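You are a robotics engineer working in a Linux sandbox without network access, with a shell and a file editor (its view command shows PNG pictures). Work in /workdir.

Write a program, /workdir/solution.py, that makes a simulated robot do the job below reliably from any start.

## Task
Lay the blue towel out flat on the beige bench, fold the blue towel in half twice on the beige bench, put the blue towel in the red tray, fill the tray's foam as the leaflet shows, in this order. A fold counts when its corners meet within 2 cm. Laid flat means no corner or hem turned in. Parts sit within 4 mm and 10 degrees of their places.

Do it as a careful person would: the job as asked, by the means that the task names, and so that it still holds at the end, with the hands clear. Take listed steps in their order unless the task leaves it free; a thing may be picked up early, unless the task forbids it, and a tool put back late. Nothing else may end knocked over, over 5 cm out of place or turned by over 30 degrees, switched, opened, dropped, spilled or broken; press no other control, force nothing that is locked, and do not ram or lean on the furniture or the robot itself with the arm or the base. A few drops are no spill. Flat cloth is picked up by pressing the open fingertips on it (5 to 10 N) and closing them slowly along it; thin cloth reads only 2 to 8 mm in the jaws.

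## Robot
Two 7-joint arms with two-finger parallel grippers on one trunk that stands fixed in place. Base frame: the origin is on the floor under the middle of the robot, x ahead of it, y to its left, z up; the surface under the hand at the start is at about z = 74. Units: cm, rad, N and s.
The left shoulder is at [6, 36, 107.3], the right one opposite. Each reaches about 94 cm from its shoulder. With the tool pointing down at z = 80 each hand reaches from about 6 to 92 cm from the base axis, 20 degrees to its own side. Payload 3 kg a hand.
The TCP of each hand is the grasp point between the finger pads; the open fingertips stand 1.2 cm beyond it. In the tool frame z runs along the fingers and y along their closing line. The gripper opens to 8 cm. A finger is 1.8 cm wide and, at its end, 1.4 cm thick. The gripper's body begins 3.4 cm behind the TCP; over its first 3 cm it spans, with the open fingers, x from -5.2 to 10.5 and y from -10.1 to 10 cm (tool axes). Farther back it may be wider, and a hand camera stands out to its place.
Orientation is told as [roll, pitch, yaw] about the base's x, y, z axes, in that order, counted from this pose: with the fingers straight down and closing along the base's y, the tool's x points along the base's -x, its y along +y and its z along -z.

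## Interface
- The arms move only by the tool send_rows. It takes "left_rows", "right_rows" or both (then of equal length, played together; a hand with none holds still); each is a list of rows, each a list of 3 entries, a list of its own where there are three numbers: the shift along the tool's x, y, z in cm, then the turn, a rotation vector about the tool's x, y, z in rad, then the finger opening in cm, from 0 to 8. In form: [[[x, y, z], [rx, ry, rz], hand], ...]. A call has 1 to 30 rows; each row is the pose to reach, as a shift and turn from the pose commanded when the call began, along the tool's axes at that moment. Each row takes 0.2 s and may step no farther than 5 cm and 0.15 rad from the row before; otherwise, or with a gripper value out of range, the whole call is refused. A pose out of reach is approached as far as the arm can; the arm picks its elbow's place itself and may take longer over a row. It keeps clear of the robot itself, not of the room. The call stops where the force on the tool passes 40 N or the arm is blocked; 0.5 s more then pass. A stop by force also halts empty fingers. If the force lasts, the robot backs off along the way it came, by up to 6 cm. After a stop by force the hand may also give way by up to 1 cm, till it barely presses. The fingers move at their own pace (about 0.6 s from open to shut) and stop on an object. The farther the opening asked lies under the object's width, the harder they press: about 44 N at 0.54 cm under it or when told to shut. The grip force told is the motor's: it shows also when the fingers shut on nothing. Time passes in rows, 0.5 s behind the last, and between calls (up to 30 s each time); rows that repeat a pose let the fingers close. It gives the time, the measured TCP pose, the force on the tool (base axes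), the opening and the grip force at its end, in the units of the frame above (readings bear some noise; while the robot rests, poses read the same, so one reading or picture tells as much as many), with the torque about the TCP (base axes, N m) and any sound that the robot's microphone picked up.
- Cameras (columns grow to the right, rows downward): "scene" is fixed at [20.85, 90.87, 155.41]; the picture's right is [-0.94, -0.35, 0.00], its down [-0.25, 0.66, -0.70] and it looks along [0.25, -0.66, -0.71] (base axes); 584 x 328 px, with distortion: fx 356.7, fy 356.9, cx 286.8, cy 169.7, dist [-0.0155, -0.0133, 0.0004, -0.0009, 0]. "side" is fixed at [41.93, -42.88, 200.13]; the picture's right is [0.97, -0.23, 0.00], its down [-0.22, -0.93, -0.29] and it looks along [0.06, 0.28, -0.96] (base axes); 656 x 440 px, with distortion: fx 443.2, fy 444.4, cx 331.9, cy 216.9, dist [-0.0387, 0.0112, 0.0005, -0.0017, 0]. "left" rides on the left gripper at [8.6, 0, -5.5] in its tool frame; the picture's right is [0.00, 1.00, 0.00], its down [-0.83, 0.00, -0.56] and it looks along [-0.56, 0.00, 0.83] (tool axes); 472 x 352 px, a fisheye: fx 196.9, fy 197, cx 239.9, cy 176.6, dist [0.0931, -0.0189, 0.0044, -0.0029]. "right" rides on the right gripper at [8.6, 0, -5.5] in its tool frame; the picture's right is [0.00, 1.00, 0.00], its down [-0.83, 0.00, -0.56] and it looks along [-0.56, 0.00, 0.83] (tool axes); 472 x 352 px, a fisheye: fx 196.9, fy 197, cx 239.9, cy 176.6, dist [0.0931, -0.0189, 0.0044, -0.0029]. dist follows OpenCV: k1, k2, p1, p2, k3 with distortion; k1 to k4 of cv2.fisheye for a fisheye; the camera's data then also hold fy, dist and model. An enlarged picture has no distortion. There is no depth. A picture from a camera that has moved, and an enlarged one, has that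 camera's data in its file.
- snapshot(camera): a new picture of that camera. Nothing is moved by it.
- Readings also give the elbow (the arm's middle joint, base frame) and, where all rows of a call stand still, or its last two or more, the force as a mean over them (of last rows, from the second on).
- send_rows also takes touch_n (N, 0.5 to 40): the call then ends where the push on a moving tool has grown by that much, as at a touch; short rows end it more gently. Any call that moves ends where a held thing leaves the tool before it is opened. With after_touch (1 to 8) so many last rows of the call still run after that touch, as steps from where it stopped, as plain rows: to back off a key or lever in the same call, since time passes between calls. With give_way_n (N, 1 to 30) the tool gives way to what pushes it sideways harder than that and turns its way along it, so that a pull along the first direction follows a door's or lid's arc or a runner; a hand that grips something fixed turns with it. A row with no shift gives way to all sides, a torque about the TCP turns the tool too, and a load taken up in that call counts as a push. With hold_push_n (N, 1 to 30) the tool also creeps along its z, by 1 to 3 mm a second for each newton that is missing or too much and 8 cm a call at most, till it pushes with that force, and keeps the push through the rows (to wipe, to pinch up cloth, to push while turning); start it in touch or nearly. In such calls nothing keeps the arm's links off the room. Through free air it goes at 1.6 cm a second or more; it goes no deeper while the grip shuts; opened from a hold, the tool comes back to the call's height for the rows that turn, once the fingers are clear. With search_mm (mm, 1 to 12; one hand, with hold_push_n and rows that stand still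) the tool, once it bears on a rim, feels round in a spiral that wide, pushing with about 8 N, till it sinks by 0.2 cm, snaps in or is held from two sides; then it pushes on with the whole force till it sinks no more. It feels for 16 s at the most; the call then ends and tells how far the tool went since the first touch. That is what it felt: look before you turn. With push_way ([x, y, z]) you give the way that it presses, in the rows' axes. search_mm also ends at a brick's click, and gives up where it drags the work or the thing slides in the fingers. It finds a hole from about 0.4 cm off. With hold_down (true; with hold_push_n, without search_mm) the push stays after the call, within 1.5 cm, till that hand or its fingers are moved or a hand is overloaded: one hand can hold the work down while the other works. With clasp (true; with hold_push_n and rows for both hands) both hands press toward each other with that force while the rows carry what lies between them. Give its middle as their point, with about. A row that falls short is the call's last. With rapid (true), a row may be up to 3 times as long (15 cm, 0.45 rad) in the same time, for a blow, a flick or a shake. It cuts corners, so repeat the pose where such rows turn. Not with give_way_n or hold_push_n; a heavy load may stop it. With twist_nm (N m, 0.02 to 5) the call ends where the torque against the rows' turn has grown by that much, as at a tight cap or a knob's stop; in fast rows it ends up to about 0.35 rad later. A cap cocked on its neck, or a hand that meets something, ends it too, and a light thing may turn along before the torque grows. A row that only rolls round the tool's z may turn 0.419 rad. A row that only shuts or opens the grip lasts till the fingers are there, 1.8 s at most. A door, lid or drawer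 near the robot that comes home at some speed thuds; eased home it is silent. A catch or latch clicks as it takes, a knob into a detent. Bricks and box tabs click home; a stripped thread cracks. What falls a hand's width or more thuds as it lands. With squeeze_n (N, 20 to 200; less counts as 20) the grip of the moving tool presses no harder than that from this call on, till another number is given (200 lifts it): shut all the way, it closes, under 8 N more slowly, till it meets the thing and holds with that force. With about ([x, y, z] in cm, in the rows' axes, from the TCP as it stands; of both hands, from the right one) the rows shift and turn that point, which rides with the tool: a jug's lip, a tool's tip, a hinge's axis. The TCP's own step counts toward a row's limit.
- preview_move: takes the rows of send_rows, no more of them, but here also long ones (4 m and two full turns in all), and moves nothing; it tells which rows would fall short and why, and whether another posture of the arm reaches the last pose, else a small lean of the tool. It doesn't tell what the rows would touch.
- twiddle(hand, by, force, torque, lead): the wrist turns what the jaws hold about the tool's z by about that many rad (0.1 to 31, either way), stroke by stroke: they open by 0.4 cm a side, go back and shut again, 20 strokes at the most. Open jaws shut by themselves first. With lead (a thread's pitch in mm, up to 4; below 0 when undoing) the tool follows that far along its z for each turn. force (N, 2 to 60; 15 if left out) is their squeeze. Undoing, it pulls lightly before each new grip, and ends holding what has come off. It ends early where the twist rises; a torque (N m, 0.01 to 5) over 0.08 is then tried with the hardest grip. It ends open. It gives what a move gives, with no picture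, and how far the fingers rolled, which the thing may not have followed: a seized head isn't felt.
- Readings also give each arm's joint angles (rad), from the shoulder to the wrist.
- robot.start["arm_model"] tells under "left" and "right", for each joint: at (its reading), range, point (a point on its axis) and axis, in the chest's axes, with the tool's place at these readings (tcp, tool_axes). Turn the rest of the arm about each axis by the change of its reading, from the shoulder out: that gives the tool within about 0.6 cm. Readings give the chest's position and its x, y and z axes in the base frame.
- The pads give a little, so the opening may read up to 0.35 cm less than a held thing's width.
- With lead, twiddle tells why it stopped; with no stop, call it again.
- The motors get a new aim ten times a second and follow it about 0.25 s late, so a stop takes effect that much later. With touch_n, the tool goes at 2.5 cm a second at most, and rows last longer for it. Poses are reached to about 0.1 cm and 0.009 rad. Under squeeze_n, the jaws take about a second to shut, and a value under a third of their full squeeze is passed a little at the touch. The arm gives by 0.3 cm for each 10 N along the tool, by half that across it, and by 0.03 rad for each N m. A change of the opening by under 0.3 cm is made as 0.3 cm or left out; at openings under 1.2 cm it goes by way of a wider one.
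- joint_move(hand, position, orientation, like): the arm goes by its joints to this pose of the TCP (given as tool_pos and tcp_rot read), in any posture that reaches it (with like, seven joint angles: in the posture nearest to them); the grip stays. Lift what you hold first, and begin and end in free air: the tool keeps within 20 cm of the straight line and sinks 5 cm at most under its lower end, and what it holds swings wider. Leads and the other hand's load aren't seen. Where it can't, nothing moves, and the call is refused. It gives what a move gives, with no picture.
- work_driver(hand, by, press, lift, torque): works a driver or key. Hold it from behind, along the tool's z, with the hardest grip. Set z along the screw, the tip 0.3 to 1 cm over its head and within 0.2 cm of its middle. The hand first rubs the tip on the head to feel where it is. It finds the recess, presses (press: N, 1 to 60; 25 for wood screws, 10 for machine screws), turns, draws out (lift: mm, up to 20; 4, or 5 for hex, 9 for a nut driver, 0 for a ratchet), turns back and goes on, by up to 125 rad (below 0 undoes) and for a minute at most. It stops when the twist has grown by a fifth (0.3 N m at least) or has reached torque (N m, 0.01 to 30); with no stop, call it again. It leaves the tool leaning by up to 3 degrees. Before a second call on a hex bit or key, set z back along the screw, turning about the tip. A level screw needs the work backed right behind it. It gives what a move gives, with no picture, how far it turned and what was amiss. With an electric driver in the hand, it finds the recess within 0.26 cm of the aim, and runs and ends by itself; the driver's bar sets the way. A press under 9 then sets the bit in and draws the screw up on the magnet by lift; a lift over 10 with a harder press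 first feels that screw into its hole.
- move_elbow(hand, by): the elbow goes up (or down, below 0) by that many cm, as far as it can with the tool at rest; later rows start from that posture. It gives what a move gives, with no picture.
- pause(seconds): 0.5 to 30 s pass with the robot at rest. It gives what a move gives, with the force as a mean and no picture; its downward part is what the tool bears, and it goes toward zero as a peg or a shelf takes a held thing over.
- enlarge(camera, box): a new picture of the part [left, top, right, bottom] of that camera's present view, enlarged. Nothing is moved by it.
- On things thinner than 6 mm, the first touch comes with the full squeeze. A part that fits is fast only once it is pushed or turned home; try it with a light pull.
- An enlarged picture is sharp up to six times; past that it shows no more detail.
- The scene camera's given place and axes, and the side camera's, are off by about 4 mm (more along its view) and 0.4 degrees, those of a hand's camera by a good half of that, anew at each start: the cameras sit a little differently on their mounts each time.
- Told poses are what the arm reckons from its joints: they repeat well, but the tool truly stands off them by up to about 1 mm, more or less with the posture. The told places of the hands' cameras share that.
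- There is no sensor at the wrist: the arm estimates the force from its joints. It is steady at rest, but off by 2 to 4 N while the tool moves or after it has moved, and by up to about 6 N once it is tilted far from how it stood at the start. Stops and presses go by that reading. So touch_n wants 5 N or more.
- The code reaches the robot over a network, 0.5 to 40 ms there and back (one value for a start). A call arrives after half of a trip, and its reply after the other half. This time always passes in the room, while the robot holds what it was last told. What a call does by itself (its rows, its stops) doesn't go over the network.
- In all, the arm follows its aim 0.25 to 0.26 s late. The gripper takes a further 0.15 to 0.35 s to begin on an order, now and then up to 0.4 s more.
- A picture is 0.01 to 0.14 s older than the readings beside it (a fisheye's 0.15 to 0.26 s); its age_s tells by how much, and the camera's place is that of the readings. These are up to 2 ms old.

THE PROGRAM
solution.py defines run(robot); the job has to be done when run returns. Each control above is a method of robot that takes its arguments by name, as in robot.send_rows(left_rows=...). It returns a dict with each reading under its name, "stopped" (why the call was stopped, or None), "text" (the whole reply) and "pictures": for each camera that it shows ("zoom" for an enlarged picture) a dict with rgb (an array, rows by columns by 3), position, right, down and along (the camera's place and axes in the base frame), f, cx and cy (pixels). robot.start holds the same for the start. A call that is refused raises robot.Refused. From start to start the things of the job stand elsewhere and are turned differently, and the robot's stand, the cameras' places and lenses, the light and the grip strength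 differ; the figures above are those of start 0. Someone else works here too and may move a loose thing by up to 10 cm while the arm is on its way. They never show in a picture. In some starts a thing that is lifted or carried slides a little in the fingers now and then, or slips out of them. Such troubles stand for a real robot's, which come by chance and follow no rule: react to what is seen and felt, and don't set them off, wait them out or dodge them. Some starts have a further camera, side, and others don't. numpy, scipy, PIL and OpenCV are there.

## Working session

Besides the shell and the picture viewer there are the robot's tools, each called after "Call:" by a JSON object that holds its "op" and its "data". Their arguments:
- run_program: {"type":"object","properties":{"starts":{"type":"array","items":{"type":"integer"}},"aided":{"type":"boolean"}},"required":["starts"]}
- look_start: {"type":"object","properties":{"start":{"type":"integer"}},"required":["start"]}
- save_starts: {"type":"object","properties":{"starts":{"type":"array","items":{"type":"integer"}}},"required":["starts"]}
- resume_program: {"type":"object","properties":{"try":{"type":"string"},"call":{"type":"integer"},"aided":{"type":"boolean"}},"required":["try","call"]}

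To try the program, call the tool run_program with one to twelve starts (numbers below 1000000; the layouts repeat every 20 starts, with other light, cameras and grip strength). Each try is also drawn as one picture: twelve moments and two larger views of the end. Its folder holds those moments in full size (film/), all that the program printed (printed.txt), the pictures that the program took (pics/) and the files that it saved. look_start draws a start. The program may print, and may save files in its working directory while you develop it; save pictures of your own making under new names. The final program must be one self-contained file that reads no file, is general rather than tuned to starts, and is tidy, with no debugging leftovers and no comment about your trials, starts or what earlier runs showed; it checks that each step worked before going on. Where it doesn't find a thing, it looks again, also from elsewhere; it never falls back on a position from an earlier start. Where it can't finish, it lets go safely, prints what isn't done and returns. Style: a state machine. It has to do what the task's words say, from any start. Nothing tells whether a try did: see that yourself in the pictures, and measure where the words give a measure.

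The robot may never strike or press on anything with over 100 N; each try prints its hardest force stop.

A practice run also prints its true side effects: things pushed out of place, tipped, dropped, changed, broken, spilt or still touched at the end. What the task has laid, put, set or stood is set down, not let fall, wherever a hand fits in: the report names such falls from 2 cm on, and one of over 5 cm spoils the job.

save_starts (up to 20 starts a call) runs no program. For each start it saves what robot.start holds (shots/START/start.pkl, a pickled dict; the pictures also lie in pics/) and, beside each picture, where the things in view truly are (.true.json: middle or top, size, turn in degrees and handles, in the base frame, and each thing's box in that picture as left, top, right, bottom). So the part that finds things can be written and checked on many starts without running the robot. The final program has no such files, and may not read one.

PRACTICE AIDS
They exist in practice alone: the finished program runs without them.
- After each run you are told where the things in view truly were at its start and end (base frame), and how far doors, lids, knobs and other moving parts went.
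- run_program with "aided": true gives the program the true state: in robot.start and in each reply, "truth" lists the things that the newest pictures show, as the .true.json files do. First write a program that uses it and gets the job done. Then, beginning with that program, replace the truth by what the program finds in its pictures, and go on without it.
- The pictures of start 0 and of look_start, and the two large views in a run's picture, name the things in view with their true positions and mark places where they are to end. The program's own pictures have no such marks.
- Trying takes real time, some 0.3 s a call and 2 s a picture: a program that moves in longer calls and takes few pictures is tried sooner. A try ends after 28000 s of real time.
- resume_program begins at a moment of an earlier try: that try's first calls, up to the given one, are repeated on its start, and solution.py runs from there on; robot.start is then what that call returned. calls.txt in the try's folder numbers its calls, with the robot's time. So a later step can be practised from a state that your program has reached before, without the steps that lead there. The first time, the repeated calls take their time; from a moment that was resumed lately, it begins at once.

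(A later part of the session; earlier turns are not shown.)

```bash
cd /workdir; cat src/0_base.py src/2_rig.py
```

```text
"""Spreads and folds the blue towel, stows it in the red tray and fills the tray's foam."""
import re
from collections import Counter
from contextlib import suppress
from dataclasses import dataclass
from itertools import product
from typing import Callable

import cv2
import numpy as np
from scipy.ndimage import gaussian_filter1d, map_coordinates
from scipy.optimize import least_squares
from scipy.spatial.transform import Rotation

HANDS = ("left", "right")
SIGN = {"left": 1.0, "right": -1.0}
SHOULDER = {"left": np.array([6.0, 36.0, 107.3]), "right": np.array([6.0, -36.0, 107.3])}
DOWN = np.diag([-1.0, 1.0, -1.0])
BENCH_Z, POCKET_Z, FOAM_Z = 74.0, 74.5, 76.26
TOWEL_SIDE = 33.3


class Setback(Exception):
    """A step did not come off; the state machine decides how to go on."""


def need(condition, complaint):
    if not condition:
        raise Setback(complaint)


# ---------------------------------------------------------------- geometry

def vec(*values):
    return np.array(values, float)


AHEAD, LEFT = vec(1, 0), vec(0, 1)


def norm(v):
    return np.linalg.norm(v, axis=-1)


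def unit(v):
    return np.asarray(v, float) / (norm(v)[..., None] + 1e-12)


def perp(v):
    return vec(-v[1], v[0])


def heading(v):
    return float(np.arctan2(v[1], v[0]))


def towards(angle):
    return vec(np.cos(angle), np.sin(angle))


def wrap(angle, period=2 * np.pi):
    return (angle + period / 2) % period - period / 2


def bearing(hand, xy):
    return heading(np.asarray(xy)[:2] - SHOULDER[hand][:2])


def grid(*ranges):
    return np.stack(np.meshgrid(*ranges, indexing="ij"), -1)


def posed(points, pose):
    """Points of a thing that stands at pose [x, y, z, yaw]."""
    c, s = towards(pose[3])
    return np.asarray(points) @ np.array([[c, s, 0], [-s, c, 0], [0, 0, 1]]) + pose[:3]


def box_distance(offsets, half):
    """Signed distance from a box about the origin."""
    out = np.abs(offsets) - half
    return norm(np.maximum(out, 0)) + np.minimum(out.max(-1), 0)


def frame(yaw, lean=(0.0, 0.0)):
    """Tool axes: fingers down, turned by yaw, then leant by a level rotation vector."""
    turn = Rotation.from_rotvec([lean[0], lean[1], 0]) * Rotation.from_rotvec([0, 0, yaw])
    return turn.as_matrix() @ DOWN


def leaning(side, angle):
    """The lean that takes the gripper's body toward a side."""
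    return perp(unit(side)) * angle


def way(xy=None, z=None, yaw=None, lean=None, grip=None):
    """A waypoint [x, y, z, yaw, lean x, lean y, opening]; what is left out stays as it is."""
    blank = (np.nan, np.nan)
    parts = (*(blank if xy is None else xy[:2]), z, yaw, *(blank if lean is None else lean), grip)
    return np.array([np.nan if v is None else v for v in parts], float)


def filled(waypoint, before):
    return np.where(np.isnan(waypoint), before, waypoint)


def turned(*profile):
    """Points on a body of revolution, from (height, radius) pairs."""
    return np.array([[*(r * towards(a)), z] for z, r in profile for a in np.arange(32) * np.pi / 16])


def boxed(*profile):
    """Points round a block, from (height, half length, half width)."""
    steps = np.linspace(-1, 1, 5 + int(1.5 * profile[0][1]))
    rim = [(i, j) for i in steps for j in steps if 1 in (abs(i), abs(j))]
    return np.array([[i * a, j * b, z] for z, a, b in profile for i, j in rim])


COMPASS = np.array([towards(a) for a in np.arange(24) * np.pi / 12]).T


# ---------------------------------------------------------------- the things of the job

@dataclass(eq=False)
class Part:
    name: str
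    colour: Callable        # which tints belong to its coloured portion
    marker: np.ndarray      # points on that portion
    body: np.ndarray        # points on all of it
    waist: float            # the height up to which its sides are straight
    pocket: tuple           # its place in the tray: x, y, yaw
    hole: tuple             # the pocket's radius, or its half length and half width
    period: float = 0.0     # the turn after which it looks the same; 0 if it is round

    def width(self, twist=0.0):
        return 2 * (self.body[:, :2] @ perp(towards(twist))).max()

    @property
    def height(self):
        return self.body[:, 2].max()


OIL = Part("oil bottle", lambda u, v, w: (u > 0.6) & (v > -0.15), turned((5.95, 0.74), (7.07, 0.74), (8.6, 0.1)),
           turned((0, 1.58), (2.5, 1.58), (5, 1.58), (7.1, 0.74), (8, 0.3), (8.6, 0.1)), 5.0, (-13.5, -7.5, 0), (1.67,))
TIN = Part("grease tin", lambda u, v, w: (u < -0.62) & (v < 0.05), turned((2.8, 2.4), (3.6, 2.4)),
           turned((0, 2.35), (2.5, 2.4), (3.6, 2.4)), 3.6, (-13.0, 7.0, 0), (2.45,))
BITS = Part("bit case", lambda u, v, w: (u > 0.3) & (v < -0.25), boxed((2.42, 2.6, 1.0), (4.05, 2.6, 1.0), (4.2, 2.45, 0.85)),
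            boxed((0, 2.65, 1.08), (2.5, 2.65, 1.08), (4.2, 2.65, 1.08)), 4.1, (-7.5, 0.53, np.pi / 2), (2.76, 1.19), np.pi)
LOCK = Part("threadlock bottle", lambda u, v, w: (u < -0.3) & (v > 0.42), turned((3.95, 1.15), (4.03, 1.15)),
            turned((0, 1.15), (2, 1.15), (4, 1.15), (5.8, 0.7), (7.1, 0.15)), 4.0, (-14.0, -0.37, 0), (1.22,))
COUPLING = Part("air coupling", lambda u, v, w: w < 0.72, turned((4.2, 0.6)),
                turned((0, 0.8), (2.5, 1.03), (4.2, 1.03)), 4.1, (-7.5, -7.5, 0), (0.93,))
PLUGS = Part("earplug case", lambda u, v, w: (u > 0) & (u < 0.5) & (v > 0.3), boxed((2.82, 1.19, 1.19), (3.85, 1.19, 1.19), (4, 1.04, 1.04)),
             boxed((0, 1.28, 1.28), (2.5, 1.28, 1.28), (4, 1.28, 1.28)), 3.9, (-7.2, 8.0, 0), (1.39, 1.39), np.pi / 2)
LEAFLET_ORDER = (OIL, TIN, BITS, LOCK, COUPLING, PLUGS)
TRAY = boxed((0, 17.5, 11.5), (3, 17.5, 11.5))
COMPARTMENT = vec(6.5, 0, 0.4)
LEAFLET = np.array([[10.2 * up, along, 28.7 * up] for up in np.linspace(0, 1, 20) for along in np.linspace(0, 42, 22)])


def pocket_of(part, tray):
    return vec(*posed([*part.pocket[:2], POCKET_Z - BENCH_Z], tray), tray[3] + part.pocket[2])
# ---------------------------------------------------------------- the arms

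class Rig:
    """The two arms, moved through waypoints in the base frame."""

    def __init__(self, robot):
        self.robot = robot
        self.pos, self.axes, self.aim, self.width, self.force, self.joints = {}, {}, {}, {}, {}, {}
        self.mount, self.text = {}, ""
        self.read(robot.start)
        for h in HANDS:
            self.aim[h] = self.measured(h, min(8.0, self.width[h]))
            cam, back = dict(robot.start["pictures"][h]), self.axes[h].T
            cam["position"] = back @ (cam["position"] - self.pos[h])
            cam.update({k: back @ cam[k] for k in ("right", "down", "along")})
            self.mount[h] = cam
        self.trim = {h: np.zeros(6) for h in HANDS}

    def read(self, reply):
        self.text = reply.get("text", "")
        for h in HANDS:
            self.pos[h] = vec(*reply[h + "_tool_pos"])
            self.axes[h] = Rotation.from_euler("xyz", reply[h + "_tcp_rot"]).as_matrix() @ DOWN
            self.width[h] = reply[h + "_gripper_width"]
            self.force[h] = vec(*reply.get(h + "_mean force", reply[h + "_ft_force"]))
            self.joints[h] = vec(*reply[h + "_joint angles"])

    def measured(self, hand, grip, about=None):
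        """Where a hand is, as a waypoint; of the yaws that fit, the one nearest to about or to the wrist's turn."""
        along = self.axes[hand][:, 2]
        lean = unit(vec(along[1], -along[0])) * np.arccos(np.clip(-along[2], -1, 1))
        yaw = heading((frame(0, lean) @ DOWN).T @ self.axes[hand] @ DOWN[:, 0])
        if about is None:
            about = bearing(hand, self.pos[hand]) + SIGN[hand] * self.joints[hand][6]
        return vec(*self.pos[hand], about + wrap(yaw - about), *lean, grip)

    def rows(self, paths, step, turn):
        """Poses in small steps through each hand's waypoints, the hands keeping time."""
        paths = {h: list(np.atleast_2d(w)) for h, w in paths.items()}
        rows = {h: [self.aim[h]] for h in paths}
        for i in range(max(map(len, paths.values()))):
            goals = {h: filled(w[min(i, len(w) - 1)], rows[h][-1]) for h, w in paths.items()}
            count = max(max(norm(d[:3]) / step, np.hypot(d[3], norm(d[4:6])) / turn + 0.05)
                        for d in (goals[h] - rows[h][-1] for h in paths))
            for h in paths:
                line = np.linspace(rows[h][-1], goals[h], int(np.ceil(count)) + 1)[1:]
                line[:, 6] = goals[h][6]
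                rows[h].extend(line)
        return {h: poses[1:] for h, poses in rows.items()}

    def feasible(self, **paths):
        """Whether the arms could run through waypoints without falling short."""
        rows = {h + "_rows": self.relative(h, poses) for h, poses in self.rows(paths, 10, 0.5).items()}
        self.preview = self.robot.preview_move(**rows)["text"]
        return "fall short" not in self.preview

    def attempt(self, step=4.5, turn=0.145, hold=0, options=None, **paths):
        """Runs the hands through their waypoints, together; tells whether they got to the last."""
        rows = {h: poses + poses[-1:] * hold for h, poses in self.rows(paths, step, turn).items()}
        return all(self.send({h: rows[h][first:first + 30] for h in paths}, options or {})
                   for first in range(0, len(next(iter(rows.values()))), 30))

    def move(self, **arguments):
        need(self.attempt(**arguments), "a move was cut short")

    def rub(self, step=4.5, hold=0, options=None, **paths):
        """Runs a short, light move in touch with the bench, going on from where a passing jolt stopped it."""
        rows = {h: poses + poses[-1:] * hold for h, poses in self.rows(paths, step, 0.145).items()}
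        for _ in range(4):
            if self.attempt(options=options, **rows):
                return
            stop = re.search(r"stopped in row (\d+)", self.text)
            if not stop or max(norm(self.force[h]) for h in rows) > 25:
                return
            rows = {h: poses[min(int(stop[1]), len(poses)) - 1:] for h, poses in rows.items()}

    def send(self, poses, options):
        reply = self.robot.send_rows(**{h + "_rows": self.relative(h, p) for h, p in poses.items()}, **options)
        self.read(reply)
        cut = reply["stopped"] or "approached as far" in reply["text"]
        for h, p in poses.items():
            self.aim[h] = self.measured(h, p[-1][6]) if cut or "hold_push_n" in options else p[-1]
        return not cut

    def relative(self, hand, poses):
        aim = self.aim[hand]
        back = frame(aim[3], aim[4:6]).T
        return [[(back @ (p[:3] - aim[:3])).tolist(),
                 Rotation.from_matrix(back @ frame(p[3], p[4:6])).as_rotvec().tolist(), float(p[6])] for p in poses]

    def fingers(self, options=None, **openings):
        """Rows that only work the grippers."""
        return self.attempt(options=options, **{h: [way(grip=g) for g in np.atleast_1d(gs)] for h, gs in openings.items()})

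    def posture(self, hand, goal, like):
        """Takes a hand to a waypoint with its joints near the given ones."""
        angles = Rotation.from_matrix(frame(goal[3], goal[4:6]) @ DOWN).as_euler("xyz")
        self.read(self.robot.joint_move(hand=hand, position=goal[:3].tolist(), orientation=angles.tolist(), like=list(like)))
        self.aim[hand] = self.measured(hand, self.aim[hand][6], goal[3])

    def trimmed(self, hand, cam, trim):
        """A hand's picture with its camera's place corrected by a shift and a turn in the tool's axes."""
        axes = self.axes[hand]
        turn = Rotation.from_rotvec(axes @ trim[3:]).as_matrix()
        return dict(cam, position=cam["position"] + axes @ trim[:3], **{k: turn @ cam[k] for k in ("right", "down", "along")})

    def shoot(self, hand, centre, half, z=BENCH_Z):
        """An enlarged picture of a patch of a level plane, from a hand's camera."""
        hx, hy = np.broadcast_to(half, 2)
        patch = grid(centre[0] + vec(-hx, 0, hx), centre[1] + vec(-hy, 0, hy), [z]).reshape(-1, 3)
        uv = project(self.mount[hand], (patch - self.pos[hand]) @ self.axes[hand])
        size = np.array(self.mount[hand]["rgb"].shape[1::-1])
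        low = np.clip(uv.min(0), 0, size - 20)
        high = np.clip(uv.max(0), low + 20, size)
        cam = self.robot.enlarge(camera=hand, box=[int(v) for v in (*low, *high)])["pictures"]["zoom"]
        return self.trimmed(hand, cam, self.trim[hand])

    def look(self, hand, centre, half, z=BENCH_Z, res=0.1):
        return TopView(self.shoot(hand, centre, half, z), centre, np.add(half, 2), z, res)

    def overhead(self, hand, xy, height, pitch=0.3):
        """The waypoint that puts a hand's camera over xy, or as near to that as it reaches."""
        p = vec(xy[0], xy[1], height) - frame(0, (0, pitch)) @ self.mount[hand]["position"]
        pose = way(p, p[2], 0, (0, pitch), 8)
        while norm(stretch_of(hand, pose)) > 70:
            pose[:2] += unit(SHOULDER[hand][:2] - pose[:2])
            pose[5] = max(pose[5] - 0.03, 0)
        return pose


def room(pose, obstacles):
    """The least distance between the gripper, at a waypoint, and some points."""
    q, gap = (obstacles - pose[:3]) @ frame(pose[3], pose[4:6]), pose[6] / 2
    boxes = (((0, 0, -13.4), (3.8, 10.1, 10)), ((2.65, 0, -13.4), (7.85, 5.5, 10)),
             ((0, 0, -2.1), (1.1, gap + 2.6, 1.3)), ((0, 0, 0.2), (0.9, gap + 1.5, 1.0)))
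    return min(box_distance(q - middle, half).min(initial=20) for middle, half in boxes)


def shell(pose):
    """Points on the gripper's body at a waypoint."""
    housing, camera = (grid(xs, np.linspace(-y, y, 7), [-3.4, -8, -13]).reshape(-1, 3) for xs, y in (([-3.8, 0, 3.8], 10), ([-5.2, 7, 10.5], 5.5)))
    return np.vstack([housing, camera]) @ frame(pose[3], pose[4:6]).T + pose[:3]


def stretch_of(hand, pose):
    """From an arm's shoulder to its wrist, at a waypoint."""
    along, back = frame(pose[3], pose[4:6])[:, 2], SHOULDER[hand] - pose[:3]
    return 8.8 * unit(back - along * (back @ along)) - 21.1 * along - back


def in_reach(hand, pose, least=24, homeward=None):
    """A waypoint, leant as much as it takes for the arm to be neither at full stretch nor folded up."""
    pose, homeward = pose.copy(), SHOULDER[hand][:2] - pose[:2] if homeward is None else homeward
    for _ in range(20):
        span = norm(stretch_of(hand, pose))
        if least < span < 71.3:
            break
        pose[4:6] += leaning(homeward, 0.04 if span > 50 else -0.04)
    return pose


def strain(hand, pose):
    """A penalty for a waypoint near the limits of an arm with its elbow up."""
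    stretch, level = stretch_of(hand, pose), pose[3] - bearing(hand, pose)
    span, length = norm(stretch[:2]), norm(stretch)
    dip = 0.21 + np.arccos(min((length ** 2 + 475) / (78.6 * length), 1)) - np.arctan2(stretch[2], span)
    forearm = vec(*unit(stretch[:2]) * np.cos(dip), -np.sin(dip)) @ frame(pose[3], pose[4:6])
    roll = wrap(np.arctan2(-forearm[1], -forearm[0]) - level)
    turn, bend = SIGN[hand] * (level + wrap(roll, np.pi)), np.arccos(forearm[2]) * np.cos(roll)
    return (0.05 * abs(turn) + 20 * max(0, turn - 1.7, -3.3 - turn) + 12 * max(0, 0.15 - bend)
            + 0.3 * max(0, 24 - span) + 2 * max(0, length - 68))
```

```bash
cd /workdir; cat src/4_towel.py
```

```text
# ---------------------------------------------------------------- the towel's outline

def evened(rim):
    """A rim smoothed, anticlockwise, in steps of 0.2 cm."""
    if cv2.contourArea(rim.astype(np.float32), True) < 0:
        rim = rim[::-1]
    rim = gaussian_filter1d(rim, 1.5, axis=0, mode="wrap")
    rim = np.vstack([rim, rim[:1]])
    run = np.r_[0, np.cumsum(norm(np.diff(rim, axis=0)))]
    return np.stack([np.interp(np.arange(0, run[-1], 0.2), run, rim[:, k]) for k in (0, 1)], 1)


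def area(rim):
    return cv2.contourArea(rim.astype(np.float32))


def bends(rim, span):
    a, b = rim - np.roll(rim, span, 0), np.roll(rim, -span, 0) - rim
    return np.arctan2(a[:, 0] * b[:, 1] - a[:, 1] * b[:, 0], (a * b).sum(1))


def tips(rim):
    sharp = bends(rim, 5)
    return [i for i in range(len(rim)) if sharp[i] > 0.5 and sharp[i] == sharp.take(range(i - 6, i + 7), mode="wrap").max()]


def hems(rim):
    """Stretches of the rim that may be a whole hem, best first: (score, first index, last index)."""
    sharp, wide = bends(rim, 5), bends(rim, 12)
    found = []
    for i, j in product(tips(rim), repeat=2):
        count = (j - i) % len(rim)
        if 110 < count < 190:
            between = sharp.take(range(i + 8, i + count - 7), mode="wrap")
            rough = (np.maximum(-between - 0.2, 0) + np.maximum(between - 0.6, 0)).sum()
            score = sum(min(wide[k], 1.5) + 0.5 * min(sharp[k], 1.3) for k in (i, j))
            found.append((score - 0.2 * abs(count * 0.2 - 32) - 0.2 * rough, i, j))
    return sorted(found, reverse=True)


def chord(rim, point, direction):
    """Where a line through a point leaves the rim, backward and forward, as distances along it."""
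    along = (rim[np.abs((rim - point) @ perp(direction)) < 0.4] - point) @ direction
    need(len(along) > 1 and np.ptp(along) > 2, "the towel is not where its outline suggests")
    middle = (along.min() + along.max()) / 2
    return along[along < middle].mean(), along[along > middle].mean()


def right_corner(rim, u):
    """Where a rim's far side, along u, meets its right side."""
    ahead, aside = rim @ u, rim @ perp(u)
    x, y = ahead[np.argmax(ahead - aside)], aside[np.argmax(ahead - aside)]
    far, right = (ahead > x - 2) & (np.abs(aside - y - 2.5) < 1.2), (aside < y + 2) & (np.abs(ahead - x + 2.5) < 1.2)
    return u * (np.median(ahead[far]) if far.any() else x) + perp(u) * (np.median(aside[right]) if right.any() else y)


class Rectangle:
    """The rectangle along the sides of a rim; u points roughly ahead and v to the left."""

    def __init__(self, rim):
        self.rim = rim
        self.centre, _, angle = cv2.minAreaRect(rim.astype(np.float32))
        self.u = towards(wrap(np.radians(angle), np.pi / 2))
        for _ in range(2):
            sides = []
            for d in (self.u, perp(self.u), -self.u, -perp(self.u)):
                out, along = (rim - self.centre) @ d, (rim - self.centre) @ perp(d)
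                side = (out > 0.3 * out.max()) & (np.abs(along) < 0.33 * np.ptp(along))
                sides.append(np.polyfit(along[side], out[side], 1) if side.sum() > 5 else (0, out.max()))
            slope, out = np.transpose(sides)
            self.centre = self.centre + self.u * (out[0] - out[2]) / 2 + perp(self.u) * (out[1] - out[3]) / 2
            self.u = towards(heading(self.u) - np.median(slope))
        self.v, self.size = perp(self.u), out[:2] + out[2:]

    def corner_gap(self):
        """How far the rim is from the rectangle's corners, at most."""
        corners = self.centre + grid([-0.5, 0.5], [-0.5, 0.5]).reshape(-1, 2) * self.size @ np.array([self.u, self.v])
        return norm(self.rim[:, None] - corners).min(0).max()


def grooves(view, rim, margin):
    """The area of the dark lines that hems and pleats draw inside a rim, farther in than a margin."""
    inside = cv2.fillPoly(np.zeros(view.seen.shape, np.uint8), [((rim - view.origin) / view.res).astype(np.int32)], 1)
    deep = cv2.distanceTransform(inside, cv2.DIST_L2, 5) * view.res > margin
    shade = np.log(cv2.GaussianBlur(view.rgb[..., 1:].sum(-1) + 20, (0, 0), 1.0))
    groove = cv2.morphologyEx(shade, cv2.MORPH_BLACKHAT, cv2.getStructuringElement(cv2.MORPH_ELLIPSE, (7, 7)))
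    return (deep & (groove > 0.05)).sum() * view.res ** 2


# least and most of the short and of the long side, widest gap at a corner, most groove
NEAT = (((32.0, 35.0), (32.0, 35.0), 1.1, np.inf), ((15.5, 17.5), (32.0, 34.8), 1.3, 1.0), ((15.5, 17.6), (15.5, 17.9), 1.4, 1.0))


def is_neat(view, rim, folds):
    """Whether the towel lies flat, or folded so many times with its corners together."""
    box, (*sides, gap, groove) = Rectangle(rim), NEAT[folds]
    return (all(low < size < high for size, (low, high) in zip(sorted(box.size), sides)) and area(rim) > 0.96 * box.size.prod()
            and box.corner_gap() < gap and grooves(view, rim, 1.8) < groove)


# ---------------------------------------------------------------- handling the towel

ELBOW_OUT = (-0.7, 1.1, 1.4, 2.1, -1.1, 1.4, -0.3)
ELBOW_AHEAD = (-0.3, 0.9, 1.1, 2.6, -2.1, 1.0, 1.3)
ELBOW_UP = (0.0, 0.1, 0.0, 2.1, 0.0, 0.9, 0.0)
ABREAST = {"left": -np.pi / 2, "right": np.pi / 2}
PRESS_Z = BENCH_Z + 1.1
SPLAY = 0.25
V = dict(jut=1.5, nb=3.0, lb=2.3, inset=0.8, sb=3.0, sj=1.6, dz=0.3, ds=1.5) #DEV
TILTS = {"left": 0, "right": 0.33}
OVER = -3
TRAIL = ((0, 91.2), (1, 88.2), (5, 85.7), (13.7, 78.5), (17.2, 76.6))


def pair(centre, z, span, splay=0.0, back=0.0, turn=0.0):
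    """Waypoints for both hands abreast, leaning apart and back toward the robot; turn swings the pair round."""
    out = {h: towards(turn + SIGN[h] * np.pi / 2) for h in HANDS}
    return {h: way(centre + out[h] * span / 2, z, ABREAST[h] + turn, leaning(out[h], splay) + leaning(-AHEAD, back)) for h in HANDS}


def pinning(hand, pin, turn, tilt, gap):
    """The waypoint, one of a pair abreast, at which the far finger's tip rests on a point; tilt lowers the near finger."""
    u = towards(turn)
    yaw, lean = ABREAST[hand] + turn, leaning(SIGN[hand] * perp(u), SPLAY) + leaning(-u, tilt)
    place = pin - frame(yaw, lean) @ vec(0.9, SIGN[hand] * gap / 2, 1.2)
    return way(place, place[2], yaw, lean, gap)


class Towel:
    """The two-handed work on the towel."""

    def __init__(self, rig, bench):
        self.rig, self.bench = rig, bench
        self.centre = self.lane = self.scene = self.hint = None

    def ready(self, like):
        """Puts the arms, well above the bench, in a posture."""
        for hand in HANDS:
            self.rig.move(**{hand: way(z=max(92, self.rig.aim[hand][2]), grip=8)})
            goal = way((self.bench.edge + 17, self.bench.home[1] + 25 + SIGN[hand] * 22), 104, ABREAST[hand] * (like is ELBOW_OUT), (0, 0))
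            self.rig.posture(hand, goal, like)

    def stand_back(self):
        """Takes both hands up off the towel, and the left one aside."""
        rig, paths = self.rig, {}
        for hand, pose in rig.aim.items():
            y = SIGN[hand] * max(SIGN[hand] * pose[1], SIGN[hand] * self.centre[1] + 14)
            up = way((np.clip(pose[0], 44, self.bench.edge + 20), y), max(94, pose[2]), pose[3], (0, 0), pose[6])
            paths[hand] = [way(z=max(pose[2], min(pose[2] + 4, 83))), in_reach(hand, up, 27)]
        paths["left"].append(way((max(46, self.bench.edge + 10), self.lane + 38), 108, -0.9, (0, 0), 8))
        rig.move(**paths)

    def view(self, half=21, height=116):
        """The towel's rim as seen from above."""
        rig, bench = self.rig, self.bench
        self.stand_back()
        for _ in range(3):
            rig.move(hold=1, right=rig.overhead("right", (min(self.centre[0] - 2, bench.edge + 22), self.centre[1]), height))
            view = rig.look("right", self.centre, half, BENCH_Z + 0.2)
            rims = view.patches(is_towel(*view.tint(bench.paper["right"])), 30)
            if rims:
                middle = (rims[0].min(0) + rims[0].max(0)) / 2
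                whole = np.abs(rims[0] - self.centre).max() < half + 0.5
                self.centre = middle
                if whole:
                    self.scene = view
                    return evened(rims[0])
            half, height = half + 6, min(height + 8, 126)
        raise Setback("the towel is not in sight")

    def reachable(self, *pairs):
        return {h: [in_reach(h, filled(p[h], self.rig.aim[h]), 27) for p in pairs] for h in HANDS}

    def sweep(self, *pairs, **arguments):
        """Moves both hands, with the towel, through pairs of waypoints."""
        self.rig.move(**self.reachable(*pairs), **arguments)

    # ----- taking hold

    def stances(self, hand, xy, yaw, opening):
        """Ways to set open fingertips on a point, square to a yaw and clear of the things around: (cost, waypoint)."""
        obstacles, found = self.bench.obstacles(), []
        for quarter, lean in product((-1, 0, 1, 2), (0, -0.25, 0.25, 0.5)):
            turn = ABREAST[hand] + wrap(yaw + quarter * np.pi / 2 - ABREAST[hand])
            pose = way(xy, PRESS_Z + 0.7 * abs(lean), turn, leaning(towards(turn), lean), opening)
            if room(pose, obstacles) > 0.5 and 25 < norm(stretch_of(hand, pose)) < 71.3:
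                found.append((abs(turn - ABREAST[hand]) + 2 * abs(lean) + lean + 0.8 * abs(quarter), pose))
        return found

    def approach(self, grasps):
        """Paths that bring the hands from well above to just over their grasps, the right one ahead of the left."""
        paths = {}
        for hand, grasp in grasps.items():
            start, top = self.rig.aim[hand], 103 if hand == "left" and grasp[0] > self.bench.leaflet[0] - 12 else 90
            high, low = (in_reach(hand, filled(way(z=min(z, start[2])), grasp), 27) for z in (top, 84))
            paths[hand] = [high if hand == "right" else 0.7 * start + 0.3 * high, high, low, filled(way(z=grasp[2] + 2), grasp)]
        return paths

    def press(self, grasps):
        """Brings the fingertips down on the towel."""
        rig = self.rig
        rig.move(**{h: filled(way(z=g[2] + 0.9), g) for h, g in grasps.items()})
        rig.rub(step=0.25, hold=1, **grasps)
        print('  press', [(round(rig.pos[h][2] - g[2], 2), round(rig.force[h][2])) for h, g in grasps.items()], end='') #DEV

    def pinch(self, grasps):
        """Gathers a ridge of cloth between the fingers and lifts it a little."""
        self.press(grasps)
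        closing = {h: [filled(way(grip=gap), g) for gap in (*np.linspace(g[6], 1.4, 5)[1:], 0, 0, 0)] for h, g in grasps.items()}
        self.rig.rub(options={"squeeze_n": 200}, **closing)
        self.lift(list(grasps), vec(0, 0))

    def lift(self, hands, shift):
        rig = self.rig
        if max(rig.width[h] for h in hands) > 0.5:
            rig.fingers(**{h: 0 for h in hands})
        rig.rub(step=1.0, **{h: way(rig.aim[h][:2] + shift, BENCH_Z + 4.5, grip=0) for h in hands})
        print(' lifted', [rig.width[h] for h in hands]) #DEV
        need(min(rig.width[h] for h in hands) > 0.12, "a hand missed the towel")

    def tauten(self, poses, spans):
        """Draws the hands apart, through the waypoints that poses gives for each span, till the towel pulls; gives the span before."""
        rig, pulls = self.rig, []
        for span in spans:
            self.sweep(poses(span), hold=1)
            pulls.append((rig.force["right"] - rig.force["left"]) @ unit(rig.pos["left"] - rig.pos["right"]))
            if pulls[-1] - pulls[0] > 5:
                break
        print('  span %.1f' % span, np.round(pulls).astype(int)) #DEV
        return spans[len(pulls) - 2]

    # ----- laying it flat

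    def hem_grasps(self, rim):
        """Grasps at the ends of the best hem that both hands can get at, and the turns that bring the hem across; or None."""
        for _, *ends in hems(rim)[:4]:
            options, turns = [], {}
            for hand, (k, sense) in zip(HANDS, sorted(zip(ends, (1, -1)), key=lambda end: -rim[end[0], 1])):
                along = unit(rim[(k + sense * 22) % len(rim)] - rim[(k + sense * 3) % len(rim)])
                turns[hand] = wrap(heading(along) - ABREAST[hand])
                options.append(self.stances(hand, rim[k] + 1.8 * along + 1.5 * sense * perp(along), ABREAST[hand] + turns[hand], 4.0))
            for left, right in sorted(product(*options), key=lambda both: both[0][0] + both[1][0])[:12]:
                grasps = {"left": left[1], "right": right[1]}
                apart = min(room(left[1], shell(right[1])), room(right[1], shell(left[1])))
                if apart > 1.5 and self.rig.feasible(**self.approach(grasps)):
                    print('  hem %.1f' % _, [np.round(g[:6] - [self.bench.edge, self.lane, 74, 0, 0, 0], 1) for g in grasps.values()]) #DEV
                    return grasps, turns

    def spread(self, grasps, turns):
        """Lifts the towel by the ends of a hem and lays it toward the robot, till that hem hangs over the bench's edge."""
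        self.rig.move(**self.approach(grasps))
        self.pinch(grasps)
        yaws = {h: np.clip(g[3] - turns[h], *sorted((0, ABREAST[h]))) for h, g in grasps.items()}

        def held(x, z, span, back=0.0):
            return {h: filled(way(yaw=yaws[h]), p) for h, p in pair(vec(self.bench.edge + x, self.lane), z, span, back=back).items()}

        self.sweep({h: way(z=86) for h in HANDS}, held(22, 109, 19))
        span = self.tauten(lambda s: held(22, 109, s), (20, 22.5, 24.5, 26, 27, 28, 29, 30))
        self.sweep(held(36, 107, span, 0.45), hold=3)
        self.sweep(held(35, 103, span, 0.45), held(28, 99, span, 0.2), held(8, 81, span), held(OVER, 78.5, span), step=2.5, hold=1)
        self.rig.fingers(left=[2, 4, 5, 5], right=[2, 4, 5, 5])
        self.centre = vec(self.bench.edge + 14, self.lane)

    def draw_out(self, rim):
        """Draws the towel away from the robot under two fingertips on its far hem, which pulls it straight."""
        box, obstacles, grasps, goals = Rectangle(rim), self.bench.obstacles(), {}, {}
        for hand in HANDS:
            for aside in SIGN[hand] * np.arange(14.5, 3, -1):
                goals[hand] = in_reach(hand, way((self.bench.edge + TOWEL_SIDE + 1.2, self.lane + aside), PRESS_Z, 0, (0, 0), 0.5))
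                if room(goals[hand], obstacles) > 1:
                    break
            point = box.centre + box.v * aside
            goals[hand][2] += 0.1 + 0.7 * norm(goals[hand][4:6])
            grasps[hand] = filled(way(point + box.u * (chord(rim, point, box.u)[1] - 1.6)), goals[hand])
        self.rig.move(**self.approach(grasps))
        self.press(grasps)
        self.rig.rub(step=0.8, hold=1, **goals)
        print(' drawn', [self.rig.force[h] for h in HANDS], aside) #DEV
        self.centre = vec(self.bench.edge + 19, self.lane)

    def shake_out(self, rim):
        """Hangs the towel by the sharpest corner that a hand can get at and trails it out on the bench."""
        rig, sharp, edge = self.rig, bends(rim, 10), self.bench.edge
        options = []
        for k, hand in product(tips(rim), HANDS):
            inward = unit(rim[(k + 10) % len(rim)] + rim[k - 10] - 2 * rim[k])
            point = rim[k] + 2.6 * inward
            if point[0] > edge + 2:
                options += [(0.3 * cost - sharp[k] + 0.04 * norm(point - self.hint), hand, grasp)
                            for cost, grasp in self.stances(hand, point, heading(inward), 3.6)]
        for _, hand, grasp in sorted(options, key=lambda option: option[0])[:12]:
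            if rig.feasible(**self.approach({hand: grasp})):
                break
        else:
            raise Setback("no corner of the towel can be got at")
        print('  tip', hand, np.round(grasp[:6] - [edge, self.lane, 74, 0, 0, 0], 1)) #DEV
        if hand == "left":
            self.bench.withdraw("right")
        rig.move(**{hand: [*self.approach({hand: grasp})[hand][:-1], way(z=grasp[2] + 3)]})
        rig.attempt(step=0.25, options={"touch_n": 6}, **{hand: grasp})
        grasp[2] = max(grasp[2], rig.pos[hand][2] - 0.3)
        self.pinch({hand: grasp})
        far, near = (vec(edge + x, self.lane + y) for x, y in ((min(30, 72 - edge), 15), (8, -15)))
        path = ((rig.aim[hand], 96), (far, 122), (far, 118), (0.9 * far + 0.1 * near, 110), (near, 78))
        rig.move(step=3, **{hand: [in_reach(hand, way(xy, z, ABREAST[hand], (0, 0), 0), 27) for xy, z in path]})
        rig.fingers(**{hand: [2, 4, 5, 5]})
        self.centre = (far + near) / 2

    def put_down(self):
        """Lays whatever the hands hold of the towel on the bench."""
        rig = self.rig
        hands = [h for h in HANDS if rig.aim[h][6] == 0]
        if any(rig.width[h] > 0.12 and rig.pos[h][2] > 81 for h in hands):
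            middle = np.mean([rig.aim[h][:3] for h in hands], 0)
            ahead = min(8 + 0.6 * (middle[2] - 78), 24)
            shifts = (vec(self.bench.edge + x, self.lane, z) - middle for x, z in ((ahead, middle[2]), (8, 78.5)))
            poses = [{h: filled(way(rig.aim[h][:2] + shift[:2], rig.aim[h][2] + shift[2]), rig.aim[h]) for h in hands} for shift in shifts]
            rig.attempt(step=3, **{h: [in_reach(h, p[h], 27) for p in poses] for h in hands})
            self.centre = vec(self.bench.edge + 16, self.lane)

    # ----- folding

    def strip_place(self):
        """The middle and heading for the doubled towel, so that one corner juts over the bench's edge and the hands have room at both ends."""
        bench = self.bench
        side, obstacles, options = bench.berth()[1] + 11.5, bench.obstacles(), []
        for y, turn in product(side + np.arange(10, 30), np.arange(-0.55, -0.2, 0.05)):
            u, v = towards(turn), perp(towards(turn))
            end = vec(bench.edge - V['jut'] + turn, y) + v * TOWEL_SIDE / 4
            grips = {h: pinning(h, vec(*(end + u * 2.5 + SIGN[h] * v * 7.6), BENCH_Z), turn, TILTS[h], 2) for h in HANDS}
            margins = (*((norm(stretch_of(h, grips[h])) - 24) / 2 for h in HANDS), y + TOWEL_SIDE * u[1] - side - 1,
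                       room(pair(end + u * 31, 77, 13.4, SPLAY, turn=turn)["left"], obstacles))
            options.append((min(*margins, 2) - abs(turn + 0.35) - 0.01 * y, end + u * TOWEL_SIDE / 2, turn, margins))
        print('  place', np.round(max(options, key=lambda option: option[0])[3], 1)) #DEV
        return max(options, key=lambda option: option[0])[1:3]

    def fold_once(self, rim):
        """Lifts the flat towel by the ends of its midline, swings it round and lays it down doubled, moving to the left."""
        bench, box = self.bench, Rectangle(rim)
        bench.edge = find_edge(self.scene, bench.paper["right"], bench.edge + 1.5, 3, self.lane + np.arange(-18, 18))
        right, left = chord(rim, box.centre, box.v)
        middle, span, turn = box.centre + box.v * (left + right) / 2, left - right - 2.8, heading(box.u)
        goal, slant = self.strip_place()
        grasps = {h: filled(p, way(grip=4.4)) for h, p in pair(middle, PRESS_Z, span, turn=turn).items()}
        self.rig.move(**self.approach(grasps))
        self.pinch(grasps)
        self.sweep(pair(middle, 86, span - 1, turn=turn), pair(middle, 93, span - 1.2), step=2.5)
        span = self.tauten(lambda s: pair(middle, 93, s), span + vec(-0.8, -0.2, 0.4, 1.0))
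        forward = perp(towards(slant))
        start = goal - forward * 11
        for turn in slant + np.pi / 2 * vec(1, -1) * (1 if goal[1] < -2 else -1):
            swing = [pair(middle + (start - middle) * k, 93, span - 0.3, turn=turn * k) for k in np.linspace(0, 1, 7)[1:]]
            laying = [pair(start + forward * run, z, span, turn=turn) for run, z in TRAIL]
            if self.rig.feasible(**self.reachable(*swing[1::2], *laying[::2], pair(goal + forward * 9, 77, span, turn=turn))):
                break
            print('not', turn, self.rig.preview[:300]) #DEV
        self.sweep(*swing, turn=0.1, hold=3)
        self.sweep(*laying, step=2)
        self.lay_down(forward, 0.0)
        self.centre = goal

    def lay_down(self, forward, thickness, opening=4.0):
        """Lowers the held cloth and opens the leading fingers."""
        rig = self.rig
        rig.rub(step=0.3, **{h: way(z=PRESS_Z + 0.55 + thickness + 0.7 * norm(rig.aim[h][4:6])) for h in HANDS})
        if V.get('pics') and thickness: rig.robot.enlarge(camera='right', box=[110, 100, 370, 270]); rig.robot.tw('down') #DEV
        rig.rub(hold=1, **{h: [in_reach(h, filled(way(rig.aim[h][:2] + forward * gap / 2, grip=gap), rig.aim[h]), 0)
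                               for gap in np.linspace(0.2, 1, 5) * opening] for h in HANDS})

    def scoop(self, rim, bites, tilts, thickness):
        """Takes every layer of the near end at both corners: one finger of each hand pins it and the other pushes it against that."""
        rig, box = self.rig, Rectangle(rim)
        turn, end = heading(box.u), box.centre - box.u * (box.size[0] / 2 - 3)
        sides = dict(zip(HANDS[::-1], chord(rim, end, box.v)))
        pins = {}
        for hand, aside in sides.items():
            hem = chord(rim, end + box.v * (aside - SIGN[hand] * 2.3), box.u)[0]
            pins[hand] = vec(*(end + box.u * (hem + bites[hand]) + box.v * (aside - SIGN[hand] * V['inset'])), BENCH_Z + thickness)

        def poses(hand, shares, up):
            gaps = [1.3 + bites[hand] * share for share in shares]
            return [pinning(hand, pins[hand] + vec(0, 0, up), turn, tilts[hand] or 1.05 * thickness / (gap + 1.4), gap) for gap in gaps]

        hover = {h: poses(h, [1], 3)[0] for h in HANDS}
        high = {h: filled(way(hover[h][:2] + box.u * 4 + SIGN[h] * box.v * 2, 88), hover[h]) for h in HANDS}
        for hand in HANDS[::-1]:
            if tilts[hand]:
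                rig.posture(hand, high[hand], ELBOW_AHEAD)
        rig.move(**{h: [high[h], hover[h]] for h in HANDS})
        self.press({h: poses(h, [1], -0.25)[0] for h in HANDS})
        if V.get('pics'): rig.robot.enlarge(camera='right', box=[110, 100, 370, 270]) #DEV
        shut = {h: [filled(way(grip=0), poses(h, [-0.2], up)[0]) for up in (-0.1, 0, 0.1, 0.2)] for h in HANDS}
        rig.rub(options={"squeeze_n": 200}, **{h: poses(h, np.linspace(1, 0, 6)[1:], -0.25) + shut[h] for h in HANDS})
        rig.fingers(left=0, right=0)
        self.lift(HANDS, box.u * 2.8)
        if V.get('pics'): rig.robot.enlarge(camera='right', box=[110, 100, 370, 270]); rig.robot.tw('lifted') #DEV
        return sides["left"] - sides["right"] - 2 * V['inset'] - 1.4

    def far_corner(self, box, expected):
        """Where the right hand, on its way there, sees the doubled towel's far right corner."""
        view = self.rig.look("right", expected + box.v * 2, 7, BENCH_Z + 0.25, 0.07)
        around = box_distance((view.xy - expected) @ np.array([box.u, box.v]).T - (0, 2), (5, 5)) < 0
        rims = view.patches(is_towel(*view.tint(self.bench.paper["right"])) & around, 12)
        corner = right_corner(rims[0], box.u) if rims else expected
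        print('  corner', corner - expected) #DEV
        return corner if norm(corner - expected) < 3 else expected

    def fold_twice(self, rim):
        """Carries the jutting end of the doubled towel over onto its far end."""
        box, bites = Rectangle(rim), {"left": V['lb'], "right": V['nb']}
        turn, corner = heading(box.u), right_corner(rim, box.u)
        print('  jut %.2f' % (self.bench.edge - rim[:, 0].min()), 'edge %.2f' % (self.bench.edge - self.rig.robot.edge)) #DEV
        span = self.scoop(rim, bites, TILTS, 0.26)

        def arc(*points):
            end = corner + box.v * (span / 2 + V['inset'] + 0.7) - box.u * 0.5
            return ({h: pair(end - box.u * (short + bites[h]), z, span, SPLAY, turn=turn)[h] for h in HANDS} for short, z in points)

        self.sweep(*arc((20, 84.2), (14.2, 88.2), (10, 87.1), (6, 84)), step=1.5, hold=2)
        corner = self.far_corner(box, corner)
        if V.get('pics'): self.rig.robot.tw('arc'); print('   seen', corner - self.rig.robot.o[:2]) #DEV
        self.sweep(*arc((1.5, 79.2), (0, 77.4)), step=1.5)
        self.lay_down(box.u, 0.45)
        self.centre = box.centre + box.u * 8.3

    # ----- stowing

    def turn_out(self, rim):
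        """Slides the folded towel round under two fingertips till the side with its four hems juts over the bench's edge."""
        box = Rectangle(rim)
        side = box.centre - box.v * box.size[1] / 2
        goal = vec(self.bench.edge - V['sj'], box.centre[1])
        start = way(side + box.v * 5.5, PRESS_Z + V['dz'], heading(box.v), (0, 0), 8)
        self.rig.move(**self.approach({"right": start}))
        self.press({"right": start})
        self.rig.rub(step=V['ds'], hold=1, right=way(goal + AHEAD * 5.5, yaw=0))
        print(' slid', self.rig.force["right"]) #DEV
        self.centre = goal + AHEAD * 8.4

    def stow(self, rim):
        """Takes the folded towel by the corners of its jutting side and trails it into the tray's compartment."""
        box, tray = Rectangle(rim), self.bench.tray
        span = self.scoop(rim, dict.fromkeys(HANDS, V['sb']), dict.fromkeys(HANDS, TILTS["right"]), 0.5)
        goal, u = posed(COMPARTMENT, tray)[:2], towards(tray[3])

        def held(ahead, z, span):
            return pair(goal + u * ahead, z, span, SPLAY, turn=tray[3])

        self.sweep(*(pair(box.centre + box.u * ahead, z, span, SPLAY, turn=heading(box.u)) for ahead, z in ((1, 86), (5, 92), (5, 97))), step=2.5)
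        self.sweep(held(5, 97, span - 0.5), step=3.5)
        span = self.tauten(lambda s: held(5, 97, s), span + vec(-0.5, 0.1, 0.7, 1.3))
        self.sweep(held(9.4, 93, span), step=2, hold=3)
        if V.get('pics'): self.rig.robot.enlarge(camera='right', box=[110, 40, 370, 270]); self.rig.robot.tw('hung') #DEV
        self.sweep(*(held(ahead, z, span) for ahead, z in ((9.4, 91), (8.2, 88.8), (4.6, 85.2), (-3.2, 79.2), (-6.3, 77.8))), step=1.2)
        self.lay_down(-u, 0.9, 3.0)
        self.centre = goal
```

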